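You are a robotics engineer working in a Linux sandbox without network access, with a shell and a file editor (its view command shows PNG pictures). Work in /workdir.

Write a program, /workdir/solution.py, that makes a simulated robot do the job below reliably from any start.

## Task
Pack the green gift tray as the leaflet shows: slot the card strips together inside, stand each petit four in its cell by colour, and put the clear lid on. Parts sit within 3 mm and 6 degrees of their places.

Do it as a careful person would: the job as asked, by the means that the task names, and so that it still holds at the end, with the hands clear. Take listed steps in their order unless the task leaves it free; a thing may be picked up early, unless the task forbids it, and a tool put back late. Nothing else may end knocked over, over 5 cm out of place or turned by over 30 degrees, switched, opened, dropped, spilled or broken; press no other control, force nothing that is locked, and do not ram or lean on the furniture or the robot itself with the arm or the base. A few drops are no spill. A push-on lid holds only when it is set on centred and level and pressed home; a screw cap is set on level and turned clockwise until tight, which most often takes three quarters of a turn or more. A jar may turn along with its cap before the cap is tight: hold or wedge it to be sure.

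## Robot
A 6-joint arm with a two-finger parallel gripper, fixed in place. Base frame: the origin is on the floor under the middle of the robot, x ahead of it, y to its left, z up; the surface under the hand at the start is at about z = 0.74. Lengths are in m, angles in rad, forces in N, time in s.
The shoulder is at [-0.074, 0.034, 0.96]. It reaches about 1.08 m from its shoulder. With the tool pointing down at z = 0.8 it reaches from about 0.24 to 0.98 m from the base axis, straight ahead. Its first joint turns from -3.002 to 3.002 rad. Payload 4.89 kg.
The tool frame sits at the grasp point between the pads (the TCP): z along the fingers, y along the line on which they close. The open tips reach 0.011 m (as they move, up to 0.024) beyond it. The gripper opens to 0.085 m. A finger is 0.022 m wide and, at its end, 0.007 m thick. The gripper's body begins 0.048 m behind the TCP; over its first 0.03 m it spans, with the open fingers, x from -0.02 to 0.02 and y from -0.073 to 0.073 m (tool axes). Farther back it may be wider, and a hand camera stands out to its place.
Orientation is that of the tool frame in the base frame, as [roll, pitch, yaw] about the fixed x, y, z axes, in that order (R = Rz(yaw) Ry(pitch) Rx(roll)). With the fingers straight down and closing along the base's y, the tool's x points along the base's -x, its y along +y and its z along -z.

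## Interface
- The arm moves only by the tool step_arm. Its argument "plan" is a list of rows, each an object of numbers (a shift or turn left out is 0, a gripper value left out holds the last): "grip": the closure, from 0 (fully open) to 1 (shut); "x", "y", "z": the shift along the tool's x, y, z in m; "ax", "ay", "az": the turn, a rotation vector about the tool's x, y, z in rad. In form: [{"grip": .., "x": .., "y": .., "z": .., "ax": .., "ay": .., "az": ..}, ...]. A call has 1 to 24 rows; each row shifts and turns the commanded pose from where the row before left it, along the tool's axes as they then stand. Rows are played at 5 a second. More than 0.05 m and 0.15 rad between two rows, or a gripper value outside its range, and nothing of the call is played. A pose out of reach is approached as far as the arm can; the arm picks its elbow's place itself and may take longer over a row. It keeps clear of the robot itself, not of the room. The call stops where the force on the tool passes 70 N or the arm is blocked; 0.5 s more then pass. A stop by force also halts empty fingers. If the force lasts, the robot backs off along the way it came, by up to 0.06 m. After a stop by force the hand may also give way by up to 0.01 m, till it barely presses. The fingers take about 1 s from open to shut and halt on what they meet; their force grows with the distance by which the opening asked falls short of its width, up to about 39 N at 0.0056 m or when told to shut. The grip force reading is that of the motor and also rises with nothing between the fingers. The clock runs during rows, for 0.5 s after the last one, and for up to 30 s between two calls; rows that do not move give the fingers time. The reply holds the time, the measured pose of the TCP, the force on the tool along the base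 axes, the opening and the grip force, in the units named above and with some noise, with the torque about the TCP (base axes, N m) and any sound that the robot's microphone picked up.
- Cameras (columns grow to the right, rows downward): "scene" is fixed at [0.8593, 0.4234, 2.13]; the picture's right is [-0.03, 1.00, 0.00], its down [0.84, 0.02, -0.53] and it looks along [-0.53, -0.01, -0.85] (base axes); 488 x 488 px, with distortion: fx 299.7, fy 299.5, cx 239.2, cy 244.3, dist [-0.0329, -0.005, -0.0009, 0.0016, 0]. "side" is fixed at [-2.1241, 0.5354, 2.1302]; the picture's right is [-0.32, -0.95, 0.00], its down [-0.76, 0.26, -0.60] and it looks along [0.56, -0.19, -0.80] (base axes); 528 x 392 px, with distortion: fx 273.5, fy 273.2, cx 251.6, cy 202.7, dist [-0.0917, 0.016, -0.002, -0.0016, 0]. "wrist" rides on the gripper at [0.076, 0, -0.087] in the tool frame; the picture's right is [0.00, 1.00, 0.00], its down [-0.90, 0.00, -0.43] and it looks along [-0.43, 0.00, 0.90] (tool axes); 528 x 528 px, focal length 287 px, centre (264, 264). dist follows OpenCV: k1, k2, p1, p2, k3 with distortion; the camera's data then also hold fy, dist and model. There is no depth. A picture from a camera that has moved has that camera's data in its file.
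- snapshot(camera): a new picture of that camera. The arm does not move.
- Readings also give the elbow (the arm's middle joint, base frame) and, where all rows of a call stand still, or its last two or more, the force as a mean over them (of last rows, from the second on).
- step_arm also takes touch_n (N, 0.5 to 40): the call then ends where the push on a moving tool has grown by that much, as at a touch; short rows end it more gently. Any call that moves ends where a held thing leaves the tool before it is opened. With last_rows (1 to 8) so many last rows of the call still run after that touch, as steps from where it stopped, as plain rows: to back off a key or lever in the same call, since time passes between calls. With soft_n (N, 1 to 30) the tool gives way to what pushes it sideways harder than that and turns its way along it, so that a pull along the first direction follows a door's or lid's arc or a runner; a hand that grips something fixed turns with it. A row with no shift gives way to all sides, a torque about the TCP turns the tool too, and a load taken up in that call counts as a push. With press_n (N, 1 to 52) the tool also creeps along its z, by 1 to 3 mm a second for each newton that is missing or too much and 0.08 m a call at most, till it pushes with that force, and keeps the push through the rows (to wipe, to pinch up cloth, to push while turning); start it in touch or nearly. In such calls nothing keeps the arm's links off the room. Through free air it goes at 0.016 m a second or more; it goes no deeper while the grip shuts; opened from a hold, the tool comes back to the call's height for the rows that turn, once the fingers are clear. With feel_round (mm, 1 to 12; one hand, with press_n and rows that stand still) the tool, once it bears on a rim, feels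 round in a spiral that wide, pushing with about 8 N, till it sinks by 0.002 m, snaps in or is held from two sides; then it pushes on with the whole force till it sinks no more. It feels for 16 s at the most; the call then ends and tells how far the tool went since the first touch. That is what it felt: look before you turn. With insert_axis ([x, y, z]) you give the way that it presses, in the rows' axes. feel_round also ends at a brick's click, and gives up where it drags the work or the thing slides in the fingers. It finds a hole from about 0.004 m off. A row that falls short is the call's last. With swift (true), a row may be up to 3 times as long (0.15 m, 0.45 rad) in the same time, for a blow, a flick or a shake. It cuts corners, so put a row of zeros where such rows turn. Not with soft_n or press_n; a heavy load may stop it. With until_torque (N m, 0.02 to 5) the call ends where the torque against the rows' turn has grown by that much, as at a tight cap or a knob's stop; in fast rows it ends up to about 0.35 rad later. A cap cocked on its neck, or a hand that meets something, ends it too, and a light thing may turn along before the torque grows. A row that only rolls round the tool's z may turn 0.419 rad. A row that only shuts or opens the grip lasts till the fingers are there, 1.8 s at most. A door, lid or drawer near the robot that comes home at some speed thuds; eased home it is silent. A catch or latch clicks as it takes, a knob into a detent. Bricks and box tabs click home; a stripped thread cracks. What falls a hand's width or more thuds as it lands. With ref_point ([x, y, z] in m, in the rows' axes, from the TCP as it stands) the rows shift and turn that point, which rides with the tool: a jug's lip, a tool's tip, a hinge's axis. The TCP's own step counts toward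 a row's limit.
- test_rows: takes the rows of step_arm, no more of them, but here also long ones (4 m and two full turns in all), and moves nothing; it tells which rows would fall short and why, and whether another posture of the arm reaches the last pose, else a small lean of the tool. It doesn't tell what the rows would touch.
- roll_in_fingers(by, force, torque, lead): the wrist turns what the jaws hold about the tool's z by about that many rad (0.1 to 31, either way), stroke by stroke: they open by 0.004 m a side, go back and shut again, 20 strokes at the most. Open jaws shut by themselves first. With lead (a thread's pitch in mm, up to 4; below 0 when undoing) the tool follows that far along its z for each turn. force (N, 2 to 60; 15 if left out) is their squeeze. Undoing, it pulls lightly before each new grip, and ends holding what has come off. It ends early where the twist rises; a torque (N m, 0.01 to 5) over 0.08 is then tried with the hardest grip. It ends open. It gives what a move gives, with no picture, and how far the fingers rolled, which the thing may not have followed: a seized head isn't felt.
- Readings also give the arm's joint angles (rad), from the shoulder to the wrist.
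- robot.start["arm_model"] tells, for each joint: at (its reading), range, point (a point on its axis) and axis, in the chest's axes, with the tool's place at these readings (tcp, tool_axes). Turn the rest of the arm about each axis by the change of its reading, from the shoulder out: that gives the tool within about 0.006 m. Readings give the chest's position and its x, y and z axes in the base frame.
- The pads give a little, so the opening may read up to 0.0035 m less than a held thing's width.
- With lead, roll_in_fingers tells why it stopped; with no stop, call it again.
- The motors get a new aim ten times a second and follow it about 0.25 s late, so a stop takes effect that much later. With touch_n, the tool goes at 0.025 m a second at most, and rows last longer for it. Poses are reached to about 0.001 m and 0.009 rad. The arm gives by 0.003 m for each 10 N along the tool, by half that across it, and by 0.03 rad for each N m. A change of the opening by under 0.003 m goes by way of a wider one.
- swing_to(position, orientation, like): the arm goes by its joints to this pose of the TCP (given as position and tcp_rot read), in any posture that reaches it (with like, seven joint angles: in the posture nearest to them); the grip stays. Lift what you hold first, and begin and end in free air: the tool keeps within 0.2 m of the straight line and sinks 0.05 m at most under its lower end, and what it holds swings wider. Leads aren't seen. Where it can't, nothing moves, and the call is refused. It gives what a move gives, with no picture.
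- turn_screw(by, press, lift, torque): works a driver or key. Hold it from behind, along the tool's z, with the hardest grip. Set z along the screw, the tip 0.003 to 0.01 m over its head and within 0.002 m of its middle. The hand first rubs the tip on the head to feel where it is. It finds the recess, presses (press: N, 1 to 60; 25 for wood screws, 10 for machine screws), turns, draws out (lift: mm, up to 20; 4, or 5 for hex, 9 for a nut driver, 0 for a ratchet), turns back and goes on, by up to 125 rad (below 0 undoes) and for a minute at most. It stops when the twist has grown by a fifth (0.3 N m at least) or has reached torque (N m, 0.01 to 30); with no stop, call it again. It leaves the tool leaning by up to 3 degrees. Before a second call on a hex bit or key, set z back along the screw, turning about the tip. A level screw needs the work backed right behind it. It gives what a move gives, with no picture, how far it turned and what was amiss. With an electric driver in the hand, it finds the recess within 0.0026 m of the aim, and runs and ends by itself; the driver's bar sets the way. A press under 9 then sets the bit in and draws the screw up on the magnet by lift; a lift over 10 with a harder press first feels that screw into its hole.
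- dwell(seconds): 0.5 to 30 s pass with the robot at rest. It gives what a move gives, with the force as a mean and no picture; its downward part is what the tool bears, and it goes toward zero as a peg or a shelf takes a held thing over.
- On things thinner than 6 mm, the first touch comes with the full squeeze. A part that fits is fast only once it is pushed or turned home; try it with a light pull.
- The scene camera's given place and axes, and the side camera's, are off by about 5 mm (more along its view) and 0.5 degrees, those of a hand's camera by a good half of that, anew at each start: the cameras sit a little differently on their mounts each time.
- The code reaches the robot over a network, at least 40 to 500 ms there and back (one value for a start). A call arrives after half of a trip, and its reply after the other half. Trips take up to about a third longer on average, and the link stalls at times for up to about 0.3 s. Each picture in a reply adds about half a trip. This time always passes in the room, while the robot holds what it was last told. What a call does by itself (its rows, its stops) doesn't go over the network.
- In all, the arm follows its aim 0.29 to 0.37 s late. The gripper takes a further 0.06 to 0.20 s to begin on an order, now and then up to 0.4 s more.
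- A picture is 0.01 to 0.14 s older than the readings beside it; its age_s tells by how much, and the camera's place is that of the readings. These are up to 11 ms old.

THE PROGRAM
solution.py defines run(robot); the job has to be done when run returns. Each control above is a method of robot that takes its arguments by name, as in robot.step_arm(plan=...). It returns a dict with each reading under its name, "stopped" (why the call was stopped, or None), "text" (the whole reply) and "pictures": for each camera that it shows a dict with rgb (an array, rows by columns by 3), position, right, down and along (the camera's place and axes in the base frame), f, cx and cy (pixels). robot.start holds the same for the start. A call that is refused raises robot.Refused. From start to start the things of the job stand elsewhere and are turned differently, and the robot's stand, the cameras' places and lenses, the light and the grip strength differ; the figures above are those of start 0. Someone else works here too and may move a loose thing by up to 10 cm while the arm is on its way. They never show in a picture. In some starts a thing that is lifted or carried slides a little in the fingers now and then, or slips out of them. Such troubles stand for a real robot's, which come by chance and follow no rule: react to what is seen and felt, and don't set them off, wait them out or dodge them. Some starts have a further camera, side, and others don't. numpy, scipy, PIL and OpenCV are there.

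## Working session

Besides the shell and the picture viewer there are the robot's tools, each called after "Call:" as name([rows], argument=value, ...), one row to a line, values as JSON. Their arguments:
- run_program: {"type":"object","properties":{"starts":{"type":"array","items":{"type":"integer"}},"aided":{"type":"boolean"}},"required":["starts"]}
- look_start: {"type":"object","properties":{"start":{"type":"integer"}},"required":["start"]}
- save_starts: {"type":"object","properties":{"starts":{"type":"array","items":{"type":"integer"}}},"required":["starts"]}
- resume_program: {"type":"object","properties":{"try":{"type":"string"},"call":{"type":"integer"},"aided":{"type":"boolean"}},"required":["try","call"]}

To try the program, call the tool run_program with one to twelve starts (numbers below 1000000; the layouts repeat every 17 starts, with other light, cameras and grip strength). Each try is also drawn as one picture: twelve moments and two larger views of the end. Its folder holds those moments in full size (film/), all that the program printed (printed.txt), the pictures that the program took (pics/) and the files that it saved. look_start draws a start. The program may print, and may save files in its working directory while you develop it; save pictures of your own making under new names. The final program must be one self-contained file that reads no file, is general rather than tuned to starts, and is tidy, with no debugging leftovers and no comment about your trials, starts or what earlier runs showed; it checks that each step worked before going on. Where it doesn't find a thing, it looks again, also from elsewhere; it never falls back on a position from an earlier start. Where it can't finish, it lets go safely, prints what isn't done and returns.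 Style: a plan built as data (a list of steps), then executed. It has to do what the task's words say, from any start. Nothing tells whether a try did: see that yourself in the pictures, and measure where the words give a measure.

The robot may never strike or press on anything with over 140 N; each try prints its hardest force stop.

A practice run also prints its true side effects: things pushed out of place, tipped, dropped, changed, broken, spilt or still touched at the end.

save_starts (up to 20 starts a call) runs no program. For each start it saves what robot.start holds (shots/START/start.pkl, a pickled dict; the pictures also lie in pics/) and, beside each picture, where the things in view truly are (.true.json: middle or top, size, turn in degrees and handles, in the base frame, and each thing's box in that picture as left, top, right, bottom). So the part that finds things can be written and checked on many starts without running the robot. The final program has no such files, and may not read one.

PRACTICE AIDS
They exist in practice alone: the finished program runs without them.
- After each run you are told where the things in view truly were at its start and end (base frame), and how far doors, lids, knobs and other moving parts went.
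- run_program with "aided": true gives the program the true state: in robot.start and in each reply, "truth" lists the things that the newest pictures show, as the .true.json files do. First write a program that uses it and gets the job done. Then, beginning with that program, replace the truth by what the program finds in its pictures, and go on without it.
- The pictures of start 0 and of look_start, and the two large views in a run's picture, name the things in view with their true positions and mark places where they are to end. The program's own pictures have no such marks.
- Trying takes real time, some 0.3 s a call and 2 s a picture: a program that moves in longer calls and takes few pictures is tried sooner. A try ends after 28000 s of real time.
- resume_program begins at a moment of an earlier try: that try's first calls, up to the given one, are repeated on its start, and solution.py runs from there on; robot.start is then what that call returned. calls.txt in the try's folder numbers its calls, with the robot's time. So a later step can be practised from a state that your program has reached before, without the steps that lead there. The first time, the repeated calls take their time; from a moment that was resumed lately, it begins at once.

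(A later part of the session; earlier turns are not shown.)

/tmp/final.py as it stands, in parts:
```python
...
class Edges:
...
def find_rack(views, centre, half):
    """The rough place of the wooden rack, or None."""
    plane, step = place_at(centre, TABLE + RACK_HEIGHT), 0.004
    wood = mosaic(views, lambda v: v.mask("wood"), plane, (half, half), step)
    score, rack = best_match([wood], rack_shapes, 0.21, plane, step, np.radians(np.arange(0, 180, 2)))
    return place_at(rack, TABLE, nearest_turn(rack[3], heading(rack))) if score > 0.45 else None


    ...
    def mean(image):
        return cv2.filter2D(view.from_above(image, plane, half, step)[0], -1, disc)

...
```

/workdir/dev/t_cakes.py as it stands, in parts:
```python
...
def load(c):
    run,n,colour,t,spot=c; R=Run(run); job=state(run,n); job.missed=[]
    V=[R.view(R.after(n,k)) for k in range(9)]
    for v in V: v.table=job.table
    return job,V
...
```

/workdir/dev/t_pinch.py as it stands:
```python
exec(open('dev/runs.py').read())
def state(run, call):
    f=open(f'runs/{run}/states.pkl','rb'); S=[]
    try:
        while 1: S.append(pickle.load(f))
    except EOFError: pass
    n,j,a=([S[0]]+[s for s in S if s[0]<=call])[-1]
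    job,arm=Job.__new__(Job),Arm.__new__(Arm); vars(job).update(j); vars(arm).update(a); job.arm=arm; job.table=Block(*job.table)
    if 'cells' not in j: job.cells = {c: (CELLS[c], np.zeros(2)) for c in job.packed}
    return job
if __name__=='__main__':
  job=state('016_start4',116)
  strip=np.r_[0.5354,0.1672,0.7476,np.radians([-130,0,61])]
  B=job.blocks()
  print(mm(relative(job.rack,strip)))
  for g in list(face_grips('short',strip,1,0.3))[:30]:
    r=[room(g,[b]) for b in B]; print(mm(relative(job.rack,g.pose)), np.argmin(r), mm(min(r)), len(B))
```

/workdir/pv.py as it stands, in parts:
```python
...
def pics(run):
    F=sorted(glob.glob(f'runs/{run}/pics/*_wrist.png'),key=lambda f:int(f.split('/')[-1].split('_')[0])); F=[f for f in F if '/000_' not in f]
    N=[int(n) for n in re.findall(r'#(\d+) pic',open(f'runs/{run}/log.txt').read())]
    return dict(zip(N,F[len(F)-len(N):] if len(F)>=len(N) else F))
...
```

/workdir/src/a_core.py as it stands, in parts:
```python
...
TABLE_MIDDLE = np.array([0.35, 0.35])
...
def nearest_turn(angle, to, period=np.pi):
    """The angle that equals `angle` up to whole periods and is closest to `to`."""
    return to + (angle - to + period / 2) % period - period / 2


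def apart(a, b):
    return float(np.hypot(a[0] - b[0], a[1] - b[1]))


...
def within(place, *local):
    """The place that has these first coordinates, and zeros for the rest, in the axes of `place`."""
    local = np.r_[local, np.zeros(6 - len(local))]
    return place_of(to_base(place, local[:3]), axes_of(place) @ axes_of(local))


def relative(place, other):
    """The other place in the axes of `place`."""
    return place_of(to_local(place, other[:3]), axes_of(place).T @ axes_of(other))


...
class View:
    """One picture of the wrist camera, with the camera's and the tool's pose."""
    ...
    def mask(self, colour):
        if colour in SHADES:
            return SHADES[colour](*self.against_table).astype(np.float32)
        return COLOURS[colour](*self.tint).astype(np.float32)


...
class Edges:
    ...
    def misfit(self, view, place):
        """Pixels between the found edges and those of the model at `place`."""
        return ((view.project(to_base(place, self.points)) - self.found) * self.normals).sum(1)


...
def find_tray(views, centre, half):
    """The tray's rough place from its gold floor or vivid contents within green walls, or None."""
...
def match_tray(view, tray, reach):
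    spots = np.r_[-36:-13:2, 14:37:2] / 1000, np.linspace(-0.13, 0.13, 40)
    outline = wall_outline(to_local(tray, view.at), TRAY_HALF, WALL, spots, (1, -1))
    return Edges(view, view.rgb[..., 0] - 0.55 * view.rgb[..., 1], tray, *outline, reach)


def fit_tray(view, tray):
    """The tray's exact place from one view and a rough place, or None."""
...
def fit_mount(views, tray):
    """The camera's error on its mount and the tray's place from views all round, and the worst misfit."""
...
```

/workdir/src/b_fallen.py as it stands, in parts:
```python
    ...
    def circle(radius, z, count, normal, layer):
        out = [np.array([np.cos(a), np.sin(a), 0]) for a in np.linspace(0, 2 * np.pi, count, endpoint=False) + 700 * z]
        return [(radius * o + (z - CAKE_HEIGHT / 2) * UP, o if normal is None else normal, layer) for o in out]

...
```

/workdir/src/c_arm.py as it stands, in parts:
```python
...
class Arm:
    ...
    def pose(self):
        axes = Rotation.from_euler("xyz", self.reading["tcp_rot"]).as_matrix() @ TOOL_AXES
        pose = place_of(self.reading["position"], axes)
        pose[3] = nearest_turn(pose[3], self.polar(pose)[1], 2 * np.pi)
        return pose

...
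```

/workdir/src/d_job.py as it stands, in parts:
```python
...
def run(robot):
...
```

View /workdir/runs/050_start104/film.png

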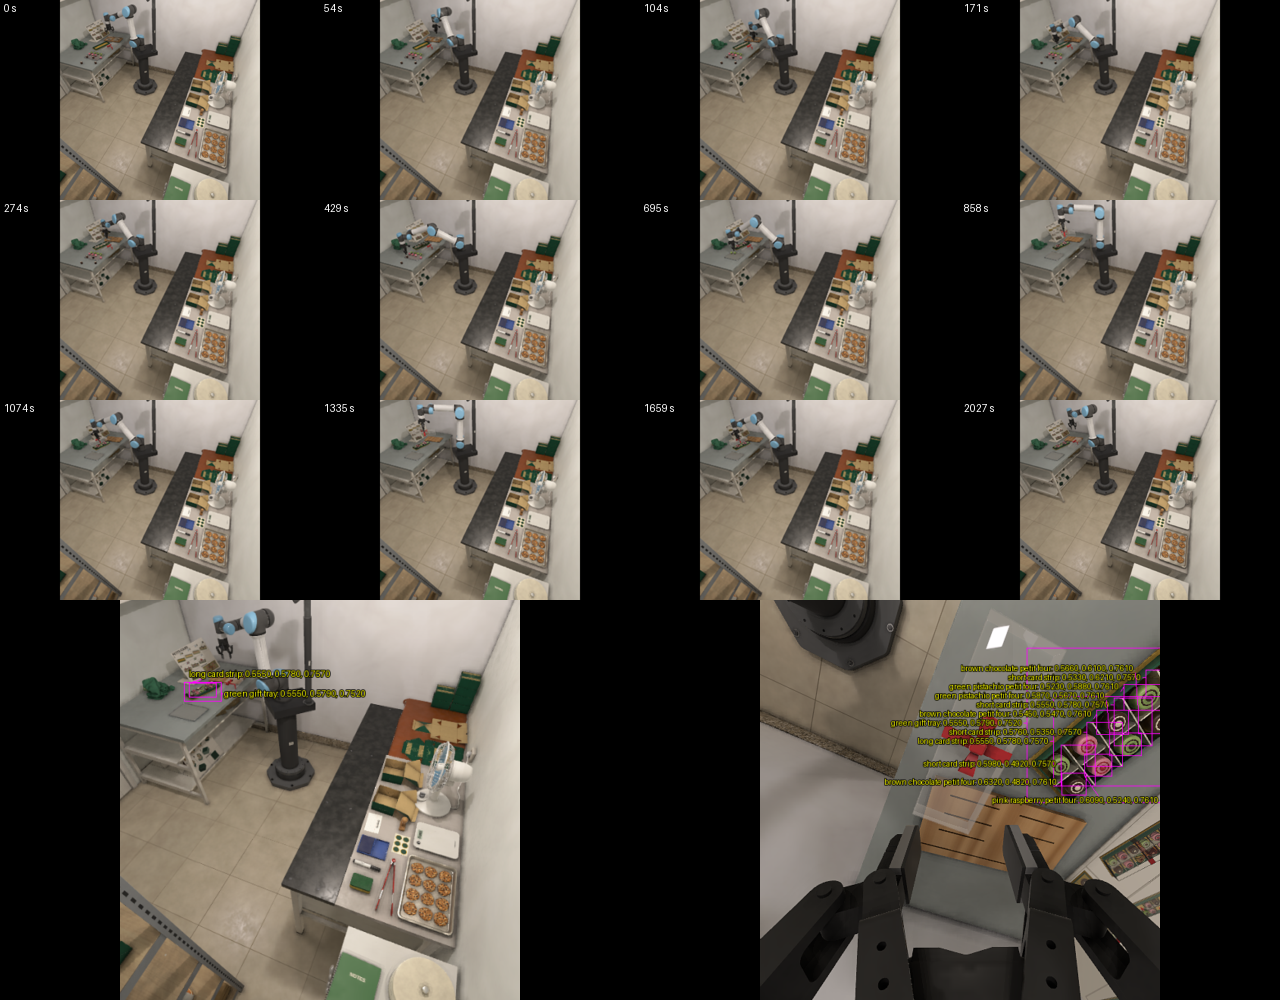

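```bash
cd /workdir && ls runs/050_start104/pics | grep png | tr '\n' ' ' | sed 's/_wrist.png//g' | tail -c 900; echo; cat pv.py; tail -5 runs/050_start104/calls.txt
```

```text
369 375 379 381 388 394 398 400 407 413 416 418 426 432 435 437 445 451 454 456 458 467 469 471 473 475 477 479 481 484 486 488 490 492 494 496 498 500 503 505 507 514 516 519 521 523 532 534 536 538 541 543 545 547 549 551 554 556 558 560 562 564 566 568 570 572 580 582 585 587 589 597 599 601 603 605 608 610 612 614 616 618 620 622 624 626 628 630 633 635 637 644 646 649 651 653 661 663 666 668 670 672 674 676 678 680 682 684 686 688 690 693 695 697 699 701 708 710 713 715 717 725 727 730 732 734 736 738 740 742 744 746 748 750 752 754 756 759 761 763 765 772 774 777 779 781 789 791 793 795 797 800 802 804 806 808 810 812 814 816 818 820 822 825 827 829 837 839 842 844 846 854 856 858 860 862 864 866 868 870 872 875 877 879 881 883 885 887 889 891 893 900 902 905 907 909 918 920 922 924 926 928 930 932 934 936 938 940 942 944 946 948 950 952 955 957 964 966 968 981 983 986 988 990 998 
#!/usr/bin/env python3
# pv.py cols size run:call run:call-call ...   (pictures by call number) -> v/a.png
import sys,glob,re,cv2,numpy as np
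def pics(run):
    F=sorted(glob.glob(f'runs/{run}/pics/*_wrist.png'),key=lambda f:int(f.split('/')[-1].split('_')[0])); F=[f for f in F if '/000_' not in f]
    N=[int(n) for n in re.findall(r'#(\d+) pic',open(f'runs/{run}/log.txt').read())]
    return dict(zip(N,F[len(F)-len(N):] if len(F)>=len(N) else F))
if __name__=='__main__':
  cols,size=int(sys.argv[1]),int(sys.argv[2]); ims=[]; run=None
  for a in sys.argv[3:]:
    if ':' in a: run,a=a.split(':')
    lo,hi=(list(map(int,a.split('-')))*2)[:2]
    for n,f in pics(run).items():
        if lo<=n<=hi:
            im=cv2.resize(cv2.imread(f),(size,size),interpolation=cv2.INTER_AREA if size<528 else cv2.INTER_CUBIC); cv2.putText(im,f'{run.split("start")[1]}:{n}',(4,16),0,0.55,(0,255,255),2); ims.append(im)
  while len(ims)%cols: ims.append(np.zeros_like(ims[0]))
  cv2.imwrite('v/a.png',np.vstack([np.hstack(ims[i:i+cols]) for i in range(0,len(ims),cols)]))
967 2012.7 s snapshot
968 2015.3 s step_arm
969 2015.5 s snapshot
970 2024.7 s step_arm
971 2026.9 s step_arm
```

```bash
cd /workdir && cat > pw.py <<'E'
#!/usr/bin/env python3
# pw.py cols size RUN a-b ...  (pictures by file number)
import sys,glob,cv2,numpy as np
cols,size=int(sys.argv[1]),int(sys.argv[2]); ims=[]
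for a in sys.argv[3:]:
    if ':' in a: run,a=a.split(':')
    F={int(f.split('/')[-1].split('_')[0]):f for f in glob.glob(f'runs/{run}/pics/*_wrist.png')}
    if a.startswith('L'): sel=sorted(F)[-int(a[1:]):]
    else:
        lo,hi=(list(map(int,a.split('-')))*2)[:2]; sel=[n for n in sorted(F) if lo<=n<=hi]
    for n in sel:
        im=cv2.resize(cv2.imread(F[n]),(size,size),interpolation=cv2.INTER_AREA if size<528 else cv2.INTER_CUBIC); cv2.putText(im,f'{run.split("start")[1]}:{n}',(4,16),0,0.55,(0,255,255),2); ims.append(im)
while len(ims)%cols: ims.append(np.zeros_like(ims[0]))
cv2.imwrite('v/a.png',np.vstack([np.hstack(ims[i:i+cols]) for i in range(0,len(ims),cols)]))
E
chmod +x pw.py; ./pw.py 5 300 050_start104:451-523
```

```text
(no output)
```

View /workdir/v/a.png

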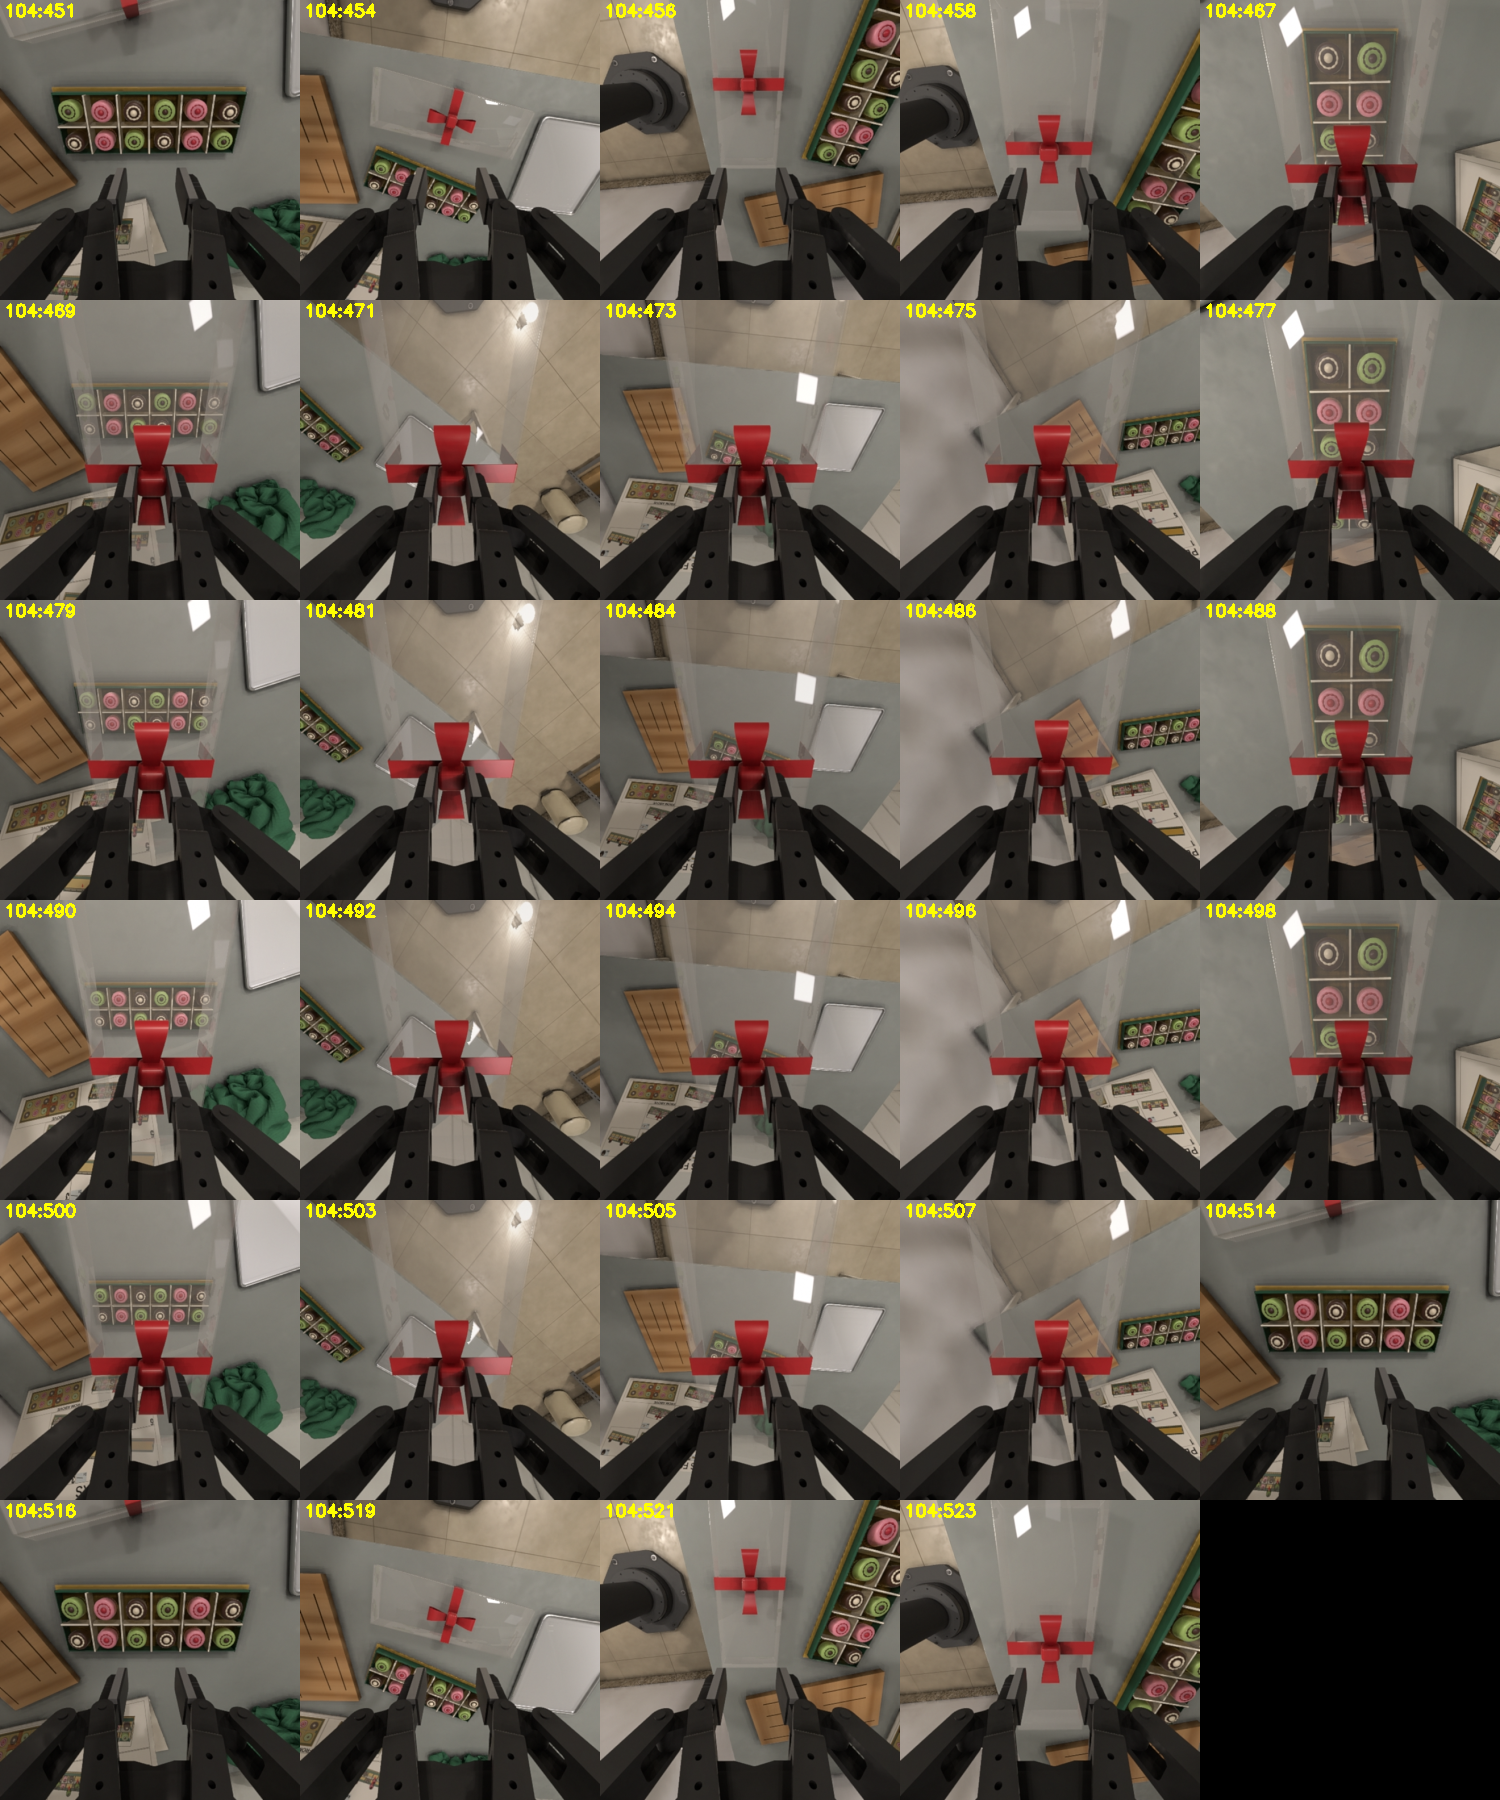

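```bash
cd /workdir && cat runs/050_start104/pics/467_wrist.json | head -c 900; echo; ls runs/050_start104/pics | head -12 | tr '\n' ' '; echo; cat dev/t_c1.py | head -30; grep -h -B1 -A2 "^lid in hand" runs/04[0-8]_start*/log.txt | grep -c .; for f in runs/0[2-4]*_start*/log.txt; do grep -B4 "^lid in hand" $f | grep fit_tray | sed "s|^|$f |"; done | cut -c6-80 | tail -30
```

```text
{"position": [0.5091, 0.6716, 0.9757], "right": [0.8932, 0.4496, -0.0], "down": [0.407, -0.8085, 0.4249], "along": [0.191, -0.3796, -0.9053], "f": 286.8, "cx": 264.0, "cy": 264.0, "age_s": 0.051}
000_scene.json 000_scene.png 000_side.json 000_side.png 000_wrist.json 000_wrist.png 005_wrist.json 005_wrist.png 007_wrist.json 007_wrist.png 010_wrist.json 010_wrist.png 
__name__='x'
exec(open('dev/t_pinch.py').read())
import sys
def truths(run):
    f=open(f'runs/{run}/truth.pkl','rb'); T={}
    try:
        while 1: n,t=pickle.load(f); T[n]=t
    except EOFError: pass
    return T
def refit(run,last,reach=0.04,show=False):
    R=Run(run); job=state(run,last); N=sorted(n for n in R.P if n<=last)[-3:]; V=[R.view(n) for n in N]
    for v in V: v.table=job.table
    spot=np.mean([v.pose for v in V],0)
    T=truths(run); t=min((x for n in N for x in T[n] if 'petit' in x['name']),key=lambda x:apart(x['centre'],spot))
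    known=[cake_block(c) for _,c in job.standing_cakes() if apart(c,t['centre'])>0.02]
    k,p,sc=fit_fallen(V,'cake',known,job.screens(),spot,reach)
    a=axes_of(p)[:,2]
    print(run,last,k,mm(p[:3]+0.002*a),'tilt',round(np.degrees(np.arccos(a[2]))),'head',round(np.degrees(heading(a))),round(sc,3),'| true',t['centre'],t.get('tilt'))
    return V,p,job
if len(sys.argv)>1:
    for a in sys.argv[2:]: refit(sys.argv[1],int(a))
9
046_start2/log.txt fit_tray 0.36 32 32
046_start37/log.txt fit_tray 0.46 24 58
```

```bash
cd /workdir && cat > dev/t_fin.py <<'E'
import json,glob,sys,pickle,cv2,numpy as np
from PIL import Image
LOG=[]
def log(*a): LOG.append(a)
def mm(v): return None if v is None else np.round(np.asarray(v,float)*1000,1).tolist()
for f in sorted(glob.glob('/workdir/src/[a-y]_*.py')): exec(open(f).read())
class Fin:
    def __init__(s,run):
        s.run=run; s.F={int(f.split('/')[-1].split('_')[0]):f for f in glob.glob(f'/workdir/runs/{run}/pics/*_wrist.png')}
        s.N=sorted(s.F); s.mount=np.zeros(6)
        p=s.pic(0); s.offset=np.zeros(3)
        # start pose: tool straight down
        V=[s.view(n) for n in s.N[1:4]]
        tray=find_tray(V,TABLE_MIDDLE,0.7); s.rack=find_rack(V,TABLE_MIDDLE,0.7)
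        for k in range(4,12):
            v=s.view(s.N[k]); t=fit_tray(v,tray)
            if t is None:
                r=find_tray([v],tray,0.35); r[3]=nearest_turn(r[3],tray[3]); t=fit_tray(v,r)
            tray=t if t is not None else tray
            if abs(s.view(s.N[k+1]).pose[2]-0.82)<0.01: break
        s.mount,s.tray,s.worst=fit_mount([s.view(n) for n in s.N[k+1:k+8]],tray)
    def pic(s,n):
        d=json.load(open(s.F[n].replace('.png','.json'))); d['rgb']=np.array(Image.open(s.F[n]).convert('RGB')); return d
    def view(s,n,opening=0.04): return View(s.pic(n),opening,s.offset,s.mount)
    def trayat(s,n):
        v=s.view(n); r=find_tray([v],v.pose,0.35); r[3]=nearest_turn(r[3],s.tray[3]); t=fit_tray(v,r); return fit_tray(v,t)
E
cat > /tmp/l1.py <<'E'
exec(open('/workdir/dev/t_fin.py').read())
R=Fin('050_start104'); print(mm(R.mount),R.worst)
t=R.trayat(451); print(mm(t)); ims=[]
for n in (467,477,469):
    v=R.view(n,0.022); LOG.clear(); f=fit_tray(v,t); print(n,LOG, f is not None)
    e=match_tray(v,t,2); im=cv2.resize(v.rgb[...,::-1].astype(np.uint8),None,fx=2,fy=2,interpolation=cv2.INTER_CUBIC)
    m=e.misfit(v,t)
    for p,d in zip(e.found,m): cv2.circle(im,tuple(np.round(p*2+0.5).astype(int)),1,(0,255,0) if abs(d)<1.1 else (0,0,255),-1)
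    ims.append(im[0:800,230:830])
cv2.imwrite('/workdir/v/a.png',np.hstack(ims))
E
python3 /tmp/l1.py
```

```text
[-2.0, -0.1, -1.3, -0.8, 6.7, 3.7] 0.24988564318548753
[556.1, 577.7, 740.0, -1105.2, 0.0, 0.0]
467 [('fit_tray', np.float64(0.3), np.int64(29), np.int64(24))] False
477 [('fit_tray', np.float64(0.4), np.int64(45), np.int64(24))] True
469 [('fit_tray', np.float64(0.35), np.int64(29), np.int64(61))] True
```

View /workdir/v/a.png

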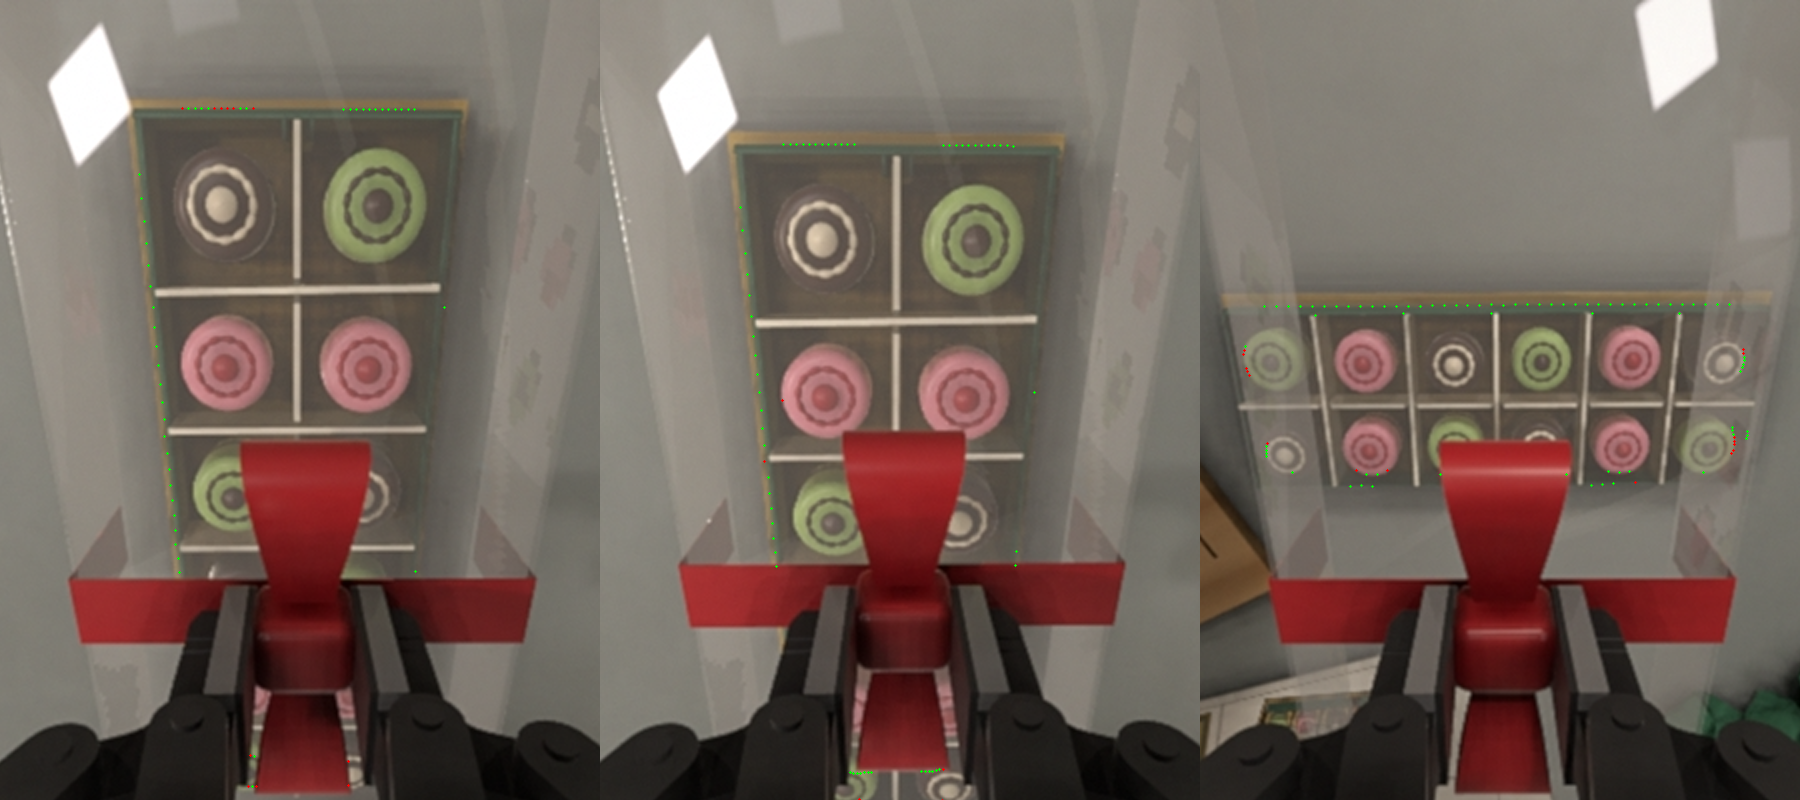

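```bash
cd /workdir && cat > /tmp/l2.py <<'E'
exec(open('/workdir/dev/t_fin.py').read())
import copy,os
def held_lid(v):
    return v.mask('red')[285:315,200:330].mean()>0.4 and v.mask('red')[230:260,250:280].mean()>0.5 and v.pose[2]<0.9
S=[]
for d in sorted(glob.glob('/workdir/runs/*_start*')):
    run=os.path.basename(d)
    fs=glob.glob(d+'/pics/*_wrist.png')
    if len(fs)<70: continue
    try: R=Fin(run)
    except Exception as e: continue
    if R.worst>0.8: continue
    got=0; last=None
    for i,n in enumerate(R.N):
        if i<60: continue
        v=R.view(n,0.022)
        if held_lid(v) and got<4:
            k=[m for m in R.N[max(i-8,0):i] if abs(R.view(m).pose[2]-0.93)<0.005]
            if k:
                try: last=R.trayat(k[-1])
                except Exception: last=None
            if last is not None: S.append((run,n,R.pic(n),R.mount,last)); got+=1
    print(run,got,end='; ')
pickle.dump(S,open('/tmp/lidviews.pkl','wb'))
E
time python3 /tmp/l2.py
```

```text
009_start4 0; 009_start9 0; 010_start0 0; 010_start1 0; 010_start2 0; 010_start3 0; 010_start4 0; 010_start9 0; 011_start0 2; 011_start21 1; 011_start26 2; 013_start37 1; 013_start40 2; 013_start45 4; 016_start2 1; 016_start3 1; 016_start9 1; 024_start10 0; 024_start11 0; 024_start5 0; 024_start6 0; 024_start7 0; 024_start8 0; 025_start5 0; 025_start6 0; 028_start10 0; 028_start8 0; 035_start12 0; 035_start14 0; 035_start7 0; 036_start11 0; 036_start12 0; 036_start13 0; 036_start16 0; 038_start13 0; 038_start14 0; 038_start16 0; 038_start7 0; 039_start10 2; 039_start12 0; 039_start2 0; 040_start10 0; 040_start15 0; 040_start16 0; 040_start3 0; 040_start7 0; 040_start8 0; 043_start10 0; 043_start12 0; 043_start2 0; 046_start2 1; 046_start37 1; 048_start10 0; 048_start12 0; 050_start103 2; 050_start104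 4; 050_start112 1; 
real	3m19.583s
user	3m11.429s
sys	0m5.744s
```

```bash
cd /workdir && cat > /tmp/l3.py <<'E'
exec(open('/workdir/dev/t_fin.py').read())
import copy
S=pickle.load(open('/tmp/lidviews.pkl','rb'))
def through(v,gain):
    w=copy.copy(v); w.rgb=v.rgb*gain
    w.clear=v.clear*(1-cv2.dilate(v.mask('red'),np.ones((5,5),np.uint8)))
    w.clear[int(0.6*len(w.clear)):]=0
    return w
rng=np.random.default_rng(0)
for run,n,p,mount,t in S:
    v=View(p,0.022,np.zeros(3),mount); out=[]
    for gain in (0,2,3):
        w=through(v,gain) if gain else v
        LOG.clear(); f=fit_tray(w,t+np.r_[rng.normal(0,0.0015,2),0,0.005,0,0]); l=LOG[-1]
        out.append(f"{l[1]:.2f} {l[2]:2d} {l[3]:2d} "+('None          ' if f is None else '%4.1f %4.1f %4.1f'%tuple(mm(relative(t,f)[[0,1,3]]))))
    bad=[]
    for off in ((0.012,0),(0,0.012),(0.048,0),(-0.048,0),(0,0.048),(0.03,0.03),(-0.02,-0.02)):
        LOG.clear(); t2=within(t,*off); f=fit_tray(through(v,2),t2)
        if f is not None and apart(f,t)>0.003 and apart(f,t2)<0.006: bad.append((off,float(LOG[-1][1])))
    print(run[:3],run[9:],n,' | '.join(out),bad)
E
python3 /tmp/l3.py
```

```text
011 0 500 0.40 25 45 -0.2 -0.3  1.1 | 0.53 24 51 -0.2 -0.3  1.5 | 0.56 24 55 -0.2 -0.3  1.6 [((0.048, 0), 0.53)]
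011 0 506 0.38 25 42  0.0 -0.3  1.2 | 0.52 24 50  0.0 -0.3  1.3 | 0.56 24 56  0.0 -0.3  1.4 [((0.048, 0), 0.52)]
011 21 918 0.45 25 54  0.1 -0.0  0.6 | 0.60 24 62  0.1 -0.0  0.9 | 0.62 24 65  0.1 -0.0  0.8 [((0.012, 0), 0.51), ((0, 0.012), 0.36), ((0.048, 0), 0.58)]
011 26 565 0.38 25 43 -0.2 -0.0  0.7 | 0.53 24 51 -0.3 -0.0  0.2 | 0.54 24 53 -0.3 -0.0  0.2 [((0.012, 0), 0.43), ((0.048, 0), 0.51)]
011 26 570 0.38 24 43 -0.3  0.1 -0.0 | 0.53 24 51 -0.3  0.1 -0.1 | 0.55 24 54 -0.3  0.1 -0.1 [((0.048, 0), 0.51)]
013 37 425 0.47 28 55 -0.4 -0.0  1.5 | 0.64 24 65 -0.4 -0.0  1.6 | 0.67 24 70 -0.4  0.0  1.6 [((0.048, 0), 0.59)]
013 40 435 0.45 29 50  0.1 -0.2 -0.4 | 0.62 24 64  0.1 -0.1 -0.3 | 0.64 24 67  0.1 -0.1 -0.4 [((0, 0.012), 0.37), ((0.048, 0), 0.59)]
013 40 443 0.42 24 50  0.1  0.1 -0.7 | 0.58 17 59  0.1  0.1 -0.6 | 0.58 17 60  0.1  0.1 -0.6 [((0, 0.012), 0.39), ((0.048, 0), 0.65)]
013 45 425 0.44 27 50 -0.0 -0.2 -0.8 | 0.57 24 57 -0.0 -0.1 -0.5 | 0.58 24 59 -0.0 -0.1 -0.5 [((0.012, 0), 0.48), ((0, 0.012), 0.35), ((0.048, 0), 0.61)]
013 45 430 0.44 28 50 -0.6 -0.0 -0.2 | 0.56 24 56 -0.6 -0.0  0.0 | 0.59 24 61 -0.6 -0.0 -0.0 [((0.048, 0), 0.57)]
013 45 436 0.44 25 51 -0.8 -0.1 -0.3 | 0.57 24 57 -0.8 -0.1 -0.1 | 0.58 24 58 -0.8 -0.1 -0.1 [((0.048, 0), 0.59)]
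013 45 443 0.45 33 46 -0.5  0.4 -3.9 | 0.54 21 51 -0.5  0.4 -3.8 | 0.57 21 56 -0.5  0.4 -3.4 [((0, 0.012), 0.37), ((0.048, 0), 0.58)]
016 2 482 0.37 31 34  0.2  0.0 -2.5 | 0.49 24 44  0.2 -0.0 -2.7 | 0.51 26 45  0.2  0.0 -2.2 [((0.048, 0), 0.5)]
016 3 619 0.46 27 54 -0.2  0.4 -0.8 | 0.63 24 65 -0.2  0.5 -0.6 | 0.68 24 72 -0.2  0.5 -0.7 [((0.012, 0), 0.56), ((0.048, 0), 0.66)]
016 9 494 0.42 28 45 -0.1 -0.6 -2.1 | 0.56 24 54 -0.1 -0.6 -2.6 | 0.59 24 58 -0.1 -0.6 -2.5 [((0.048, 0), 0.57)]
039 10 407 0.90  0 18 None           | 0.90  0 18 None           | 0.89  0 17 None           []
039 10 418 0.98  1 39 None           | 1.00  0 28 None           | 0.97  0 29 None           []
046 2 609 0.36 32 32 -0.2 -0.2  1.2 | 0.49 26 42 -0.2 -0.1  1.8 | 0.54 30 45 -0.2 -0.1  2.2 [((0.012, 0), 0.46), ((0.048, 0), 0.5)]
046 37 444 0.46 24 58 -0.2  0.2 -1.0 | 0.64 23 68 -0.2  0.2 -0.7 | 0.65 23 70 -0.2  0.2 -0.6 [((0.048, 0), 0.61)]
050 103 664 0.41 30 41 -0.6 -0.3 -0.5 | 0.50 24 46 -0.6 -0.3 -0.6 | 0.54 24 52 -0.6 -0.3 -0.6 [((0.048, 0), 0.5)]
050 103 675 0.45 36 43 -0.6 -1.4 -6.2 | 0.51 23 44 -0.6 -1.4 -6.5 | 0.52 23 46 -0.6 -1.4 -6.7 [((0.012, 0), 0.43), ((0, 0.012), 0.45), ((0.048, 0), 0.51), ((-0.02, -0.02), 0.41)]
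050 104 467 0.30 29 24 None           | 0.45 24 40 -0.5 -0.2 -0.9 | 0.47 24 43 -0.5 -0.2 -1.1 [((0.048, 0), 0.46)]
050 104 477 0.40 45 24 -0.4 -0.6 -0.5 | 0.47 24 38 -0.4 -0.6 -1.6 | 0.50 24 41 -0.4 -0.6 -1.5 [((0.048, 0), 0.49)]
050 104 488 0.33 33 25 None           | 0.44 24 36 -0.5 -0.5 -1.3 | 0.51 29 40 -0.4 -0.5 -0.9 [((0.012, 0), 0.37), ((0, 0.012), 0.37), ((0.048, 0), 0.45)]
050 104 498 0.31 30 25 None           | 0.46 24 39 -0.5 -0.4 -0.2 | 0.49 24 44 -0.5 -0.4 -0.4 [((0, 0.012), 0.39), ((0.048, 0), 0.45)]
050 112 542 0.44 26 51  0.0  0.3  0.2 | 0.56 24 56  0.0  0.4  0.3 | 0.58 24 59  0.0  0.4  0.4 [((0.048, 0), 0.6)]
```

```bash
cd /workdir && ./pw.py 5 330 050_start103:L12 050_start100:L4 050_start112:L4; awk '$1>585' runs/050_start103/calls.txt | tr '\n' ';'
```

```text
586 1259.6 s snapshot;587 1261.8 s step_arm;588 1264.2 s step_arm;589 1265.9 s step_arm;590 1268.1 s step_arm;591 1270.3 s step_arm;592 1270.4 s snapshot;593 1272.3 s step_arm;594 1274.7 s step_arm;595 1274.8 s snapshot;596 1279.0 s step_arm;597 1279.2 s snapshot;598 1281.0 s step_arm;599 1281.2 s snapshot;600 1282.7 s step_arm;601 1284.3 s step_arm;602 1286.8 s step_arm;603 1288.6 s step_arm;604 1290.8 s step_arm;605 1292.6 s step_arm;606 1295.5 s step_arm;607 1295.6 s snapshot;608 1297.5 s step_arm;609 1301.0 s step_arm;610 1302.2 s step_arm;611 1304.3 s step_arm;612 1307.3 s step_arm;613 1309.9 s step_arm;614 1312.4 s step_arm;615 1314.6 s step_arm;616 1316.5 s step_arm;617 1316.6 s snapshot;618 1318.5 s step_arm;619 1318.6 s snapshot;620 1320.6 s step_arm;621 1322.2 s step_arm;
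```

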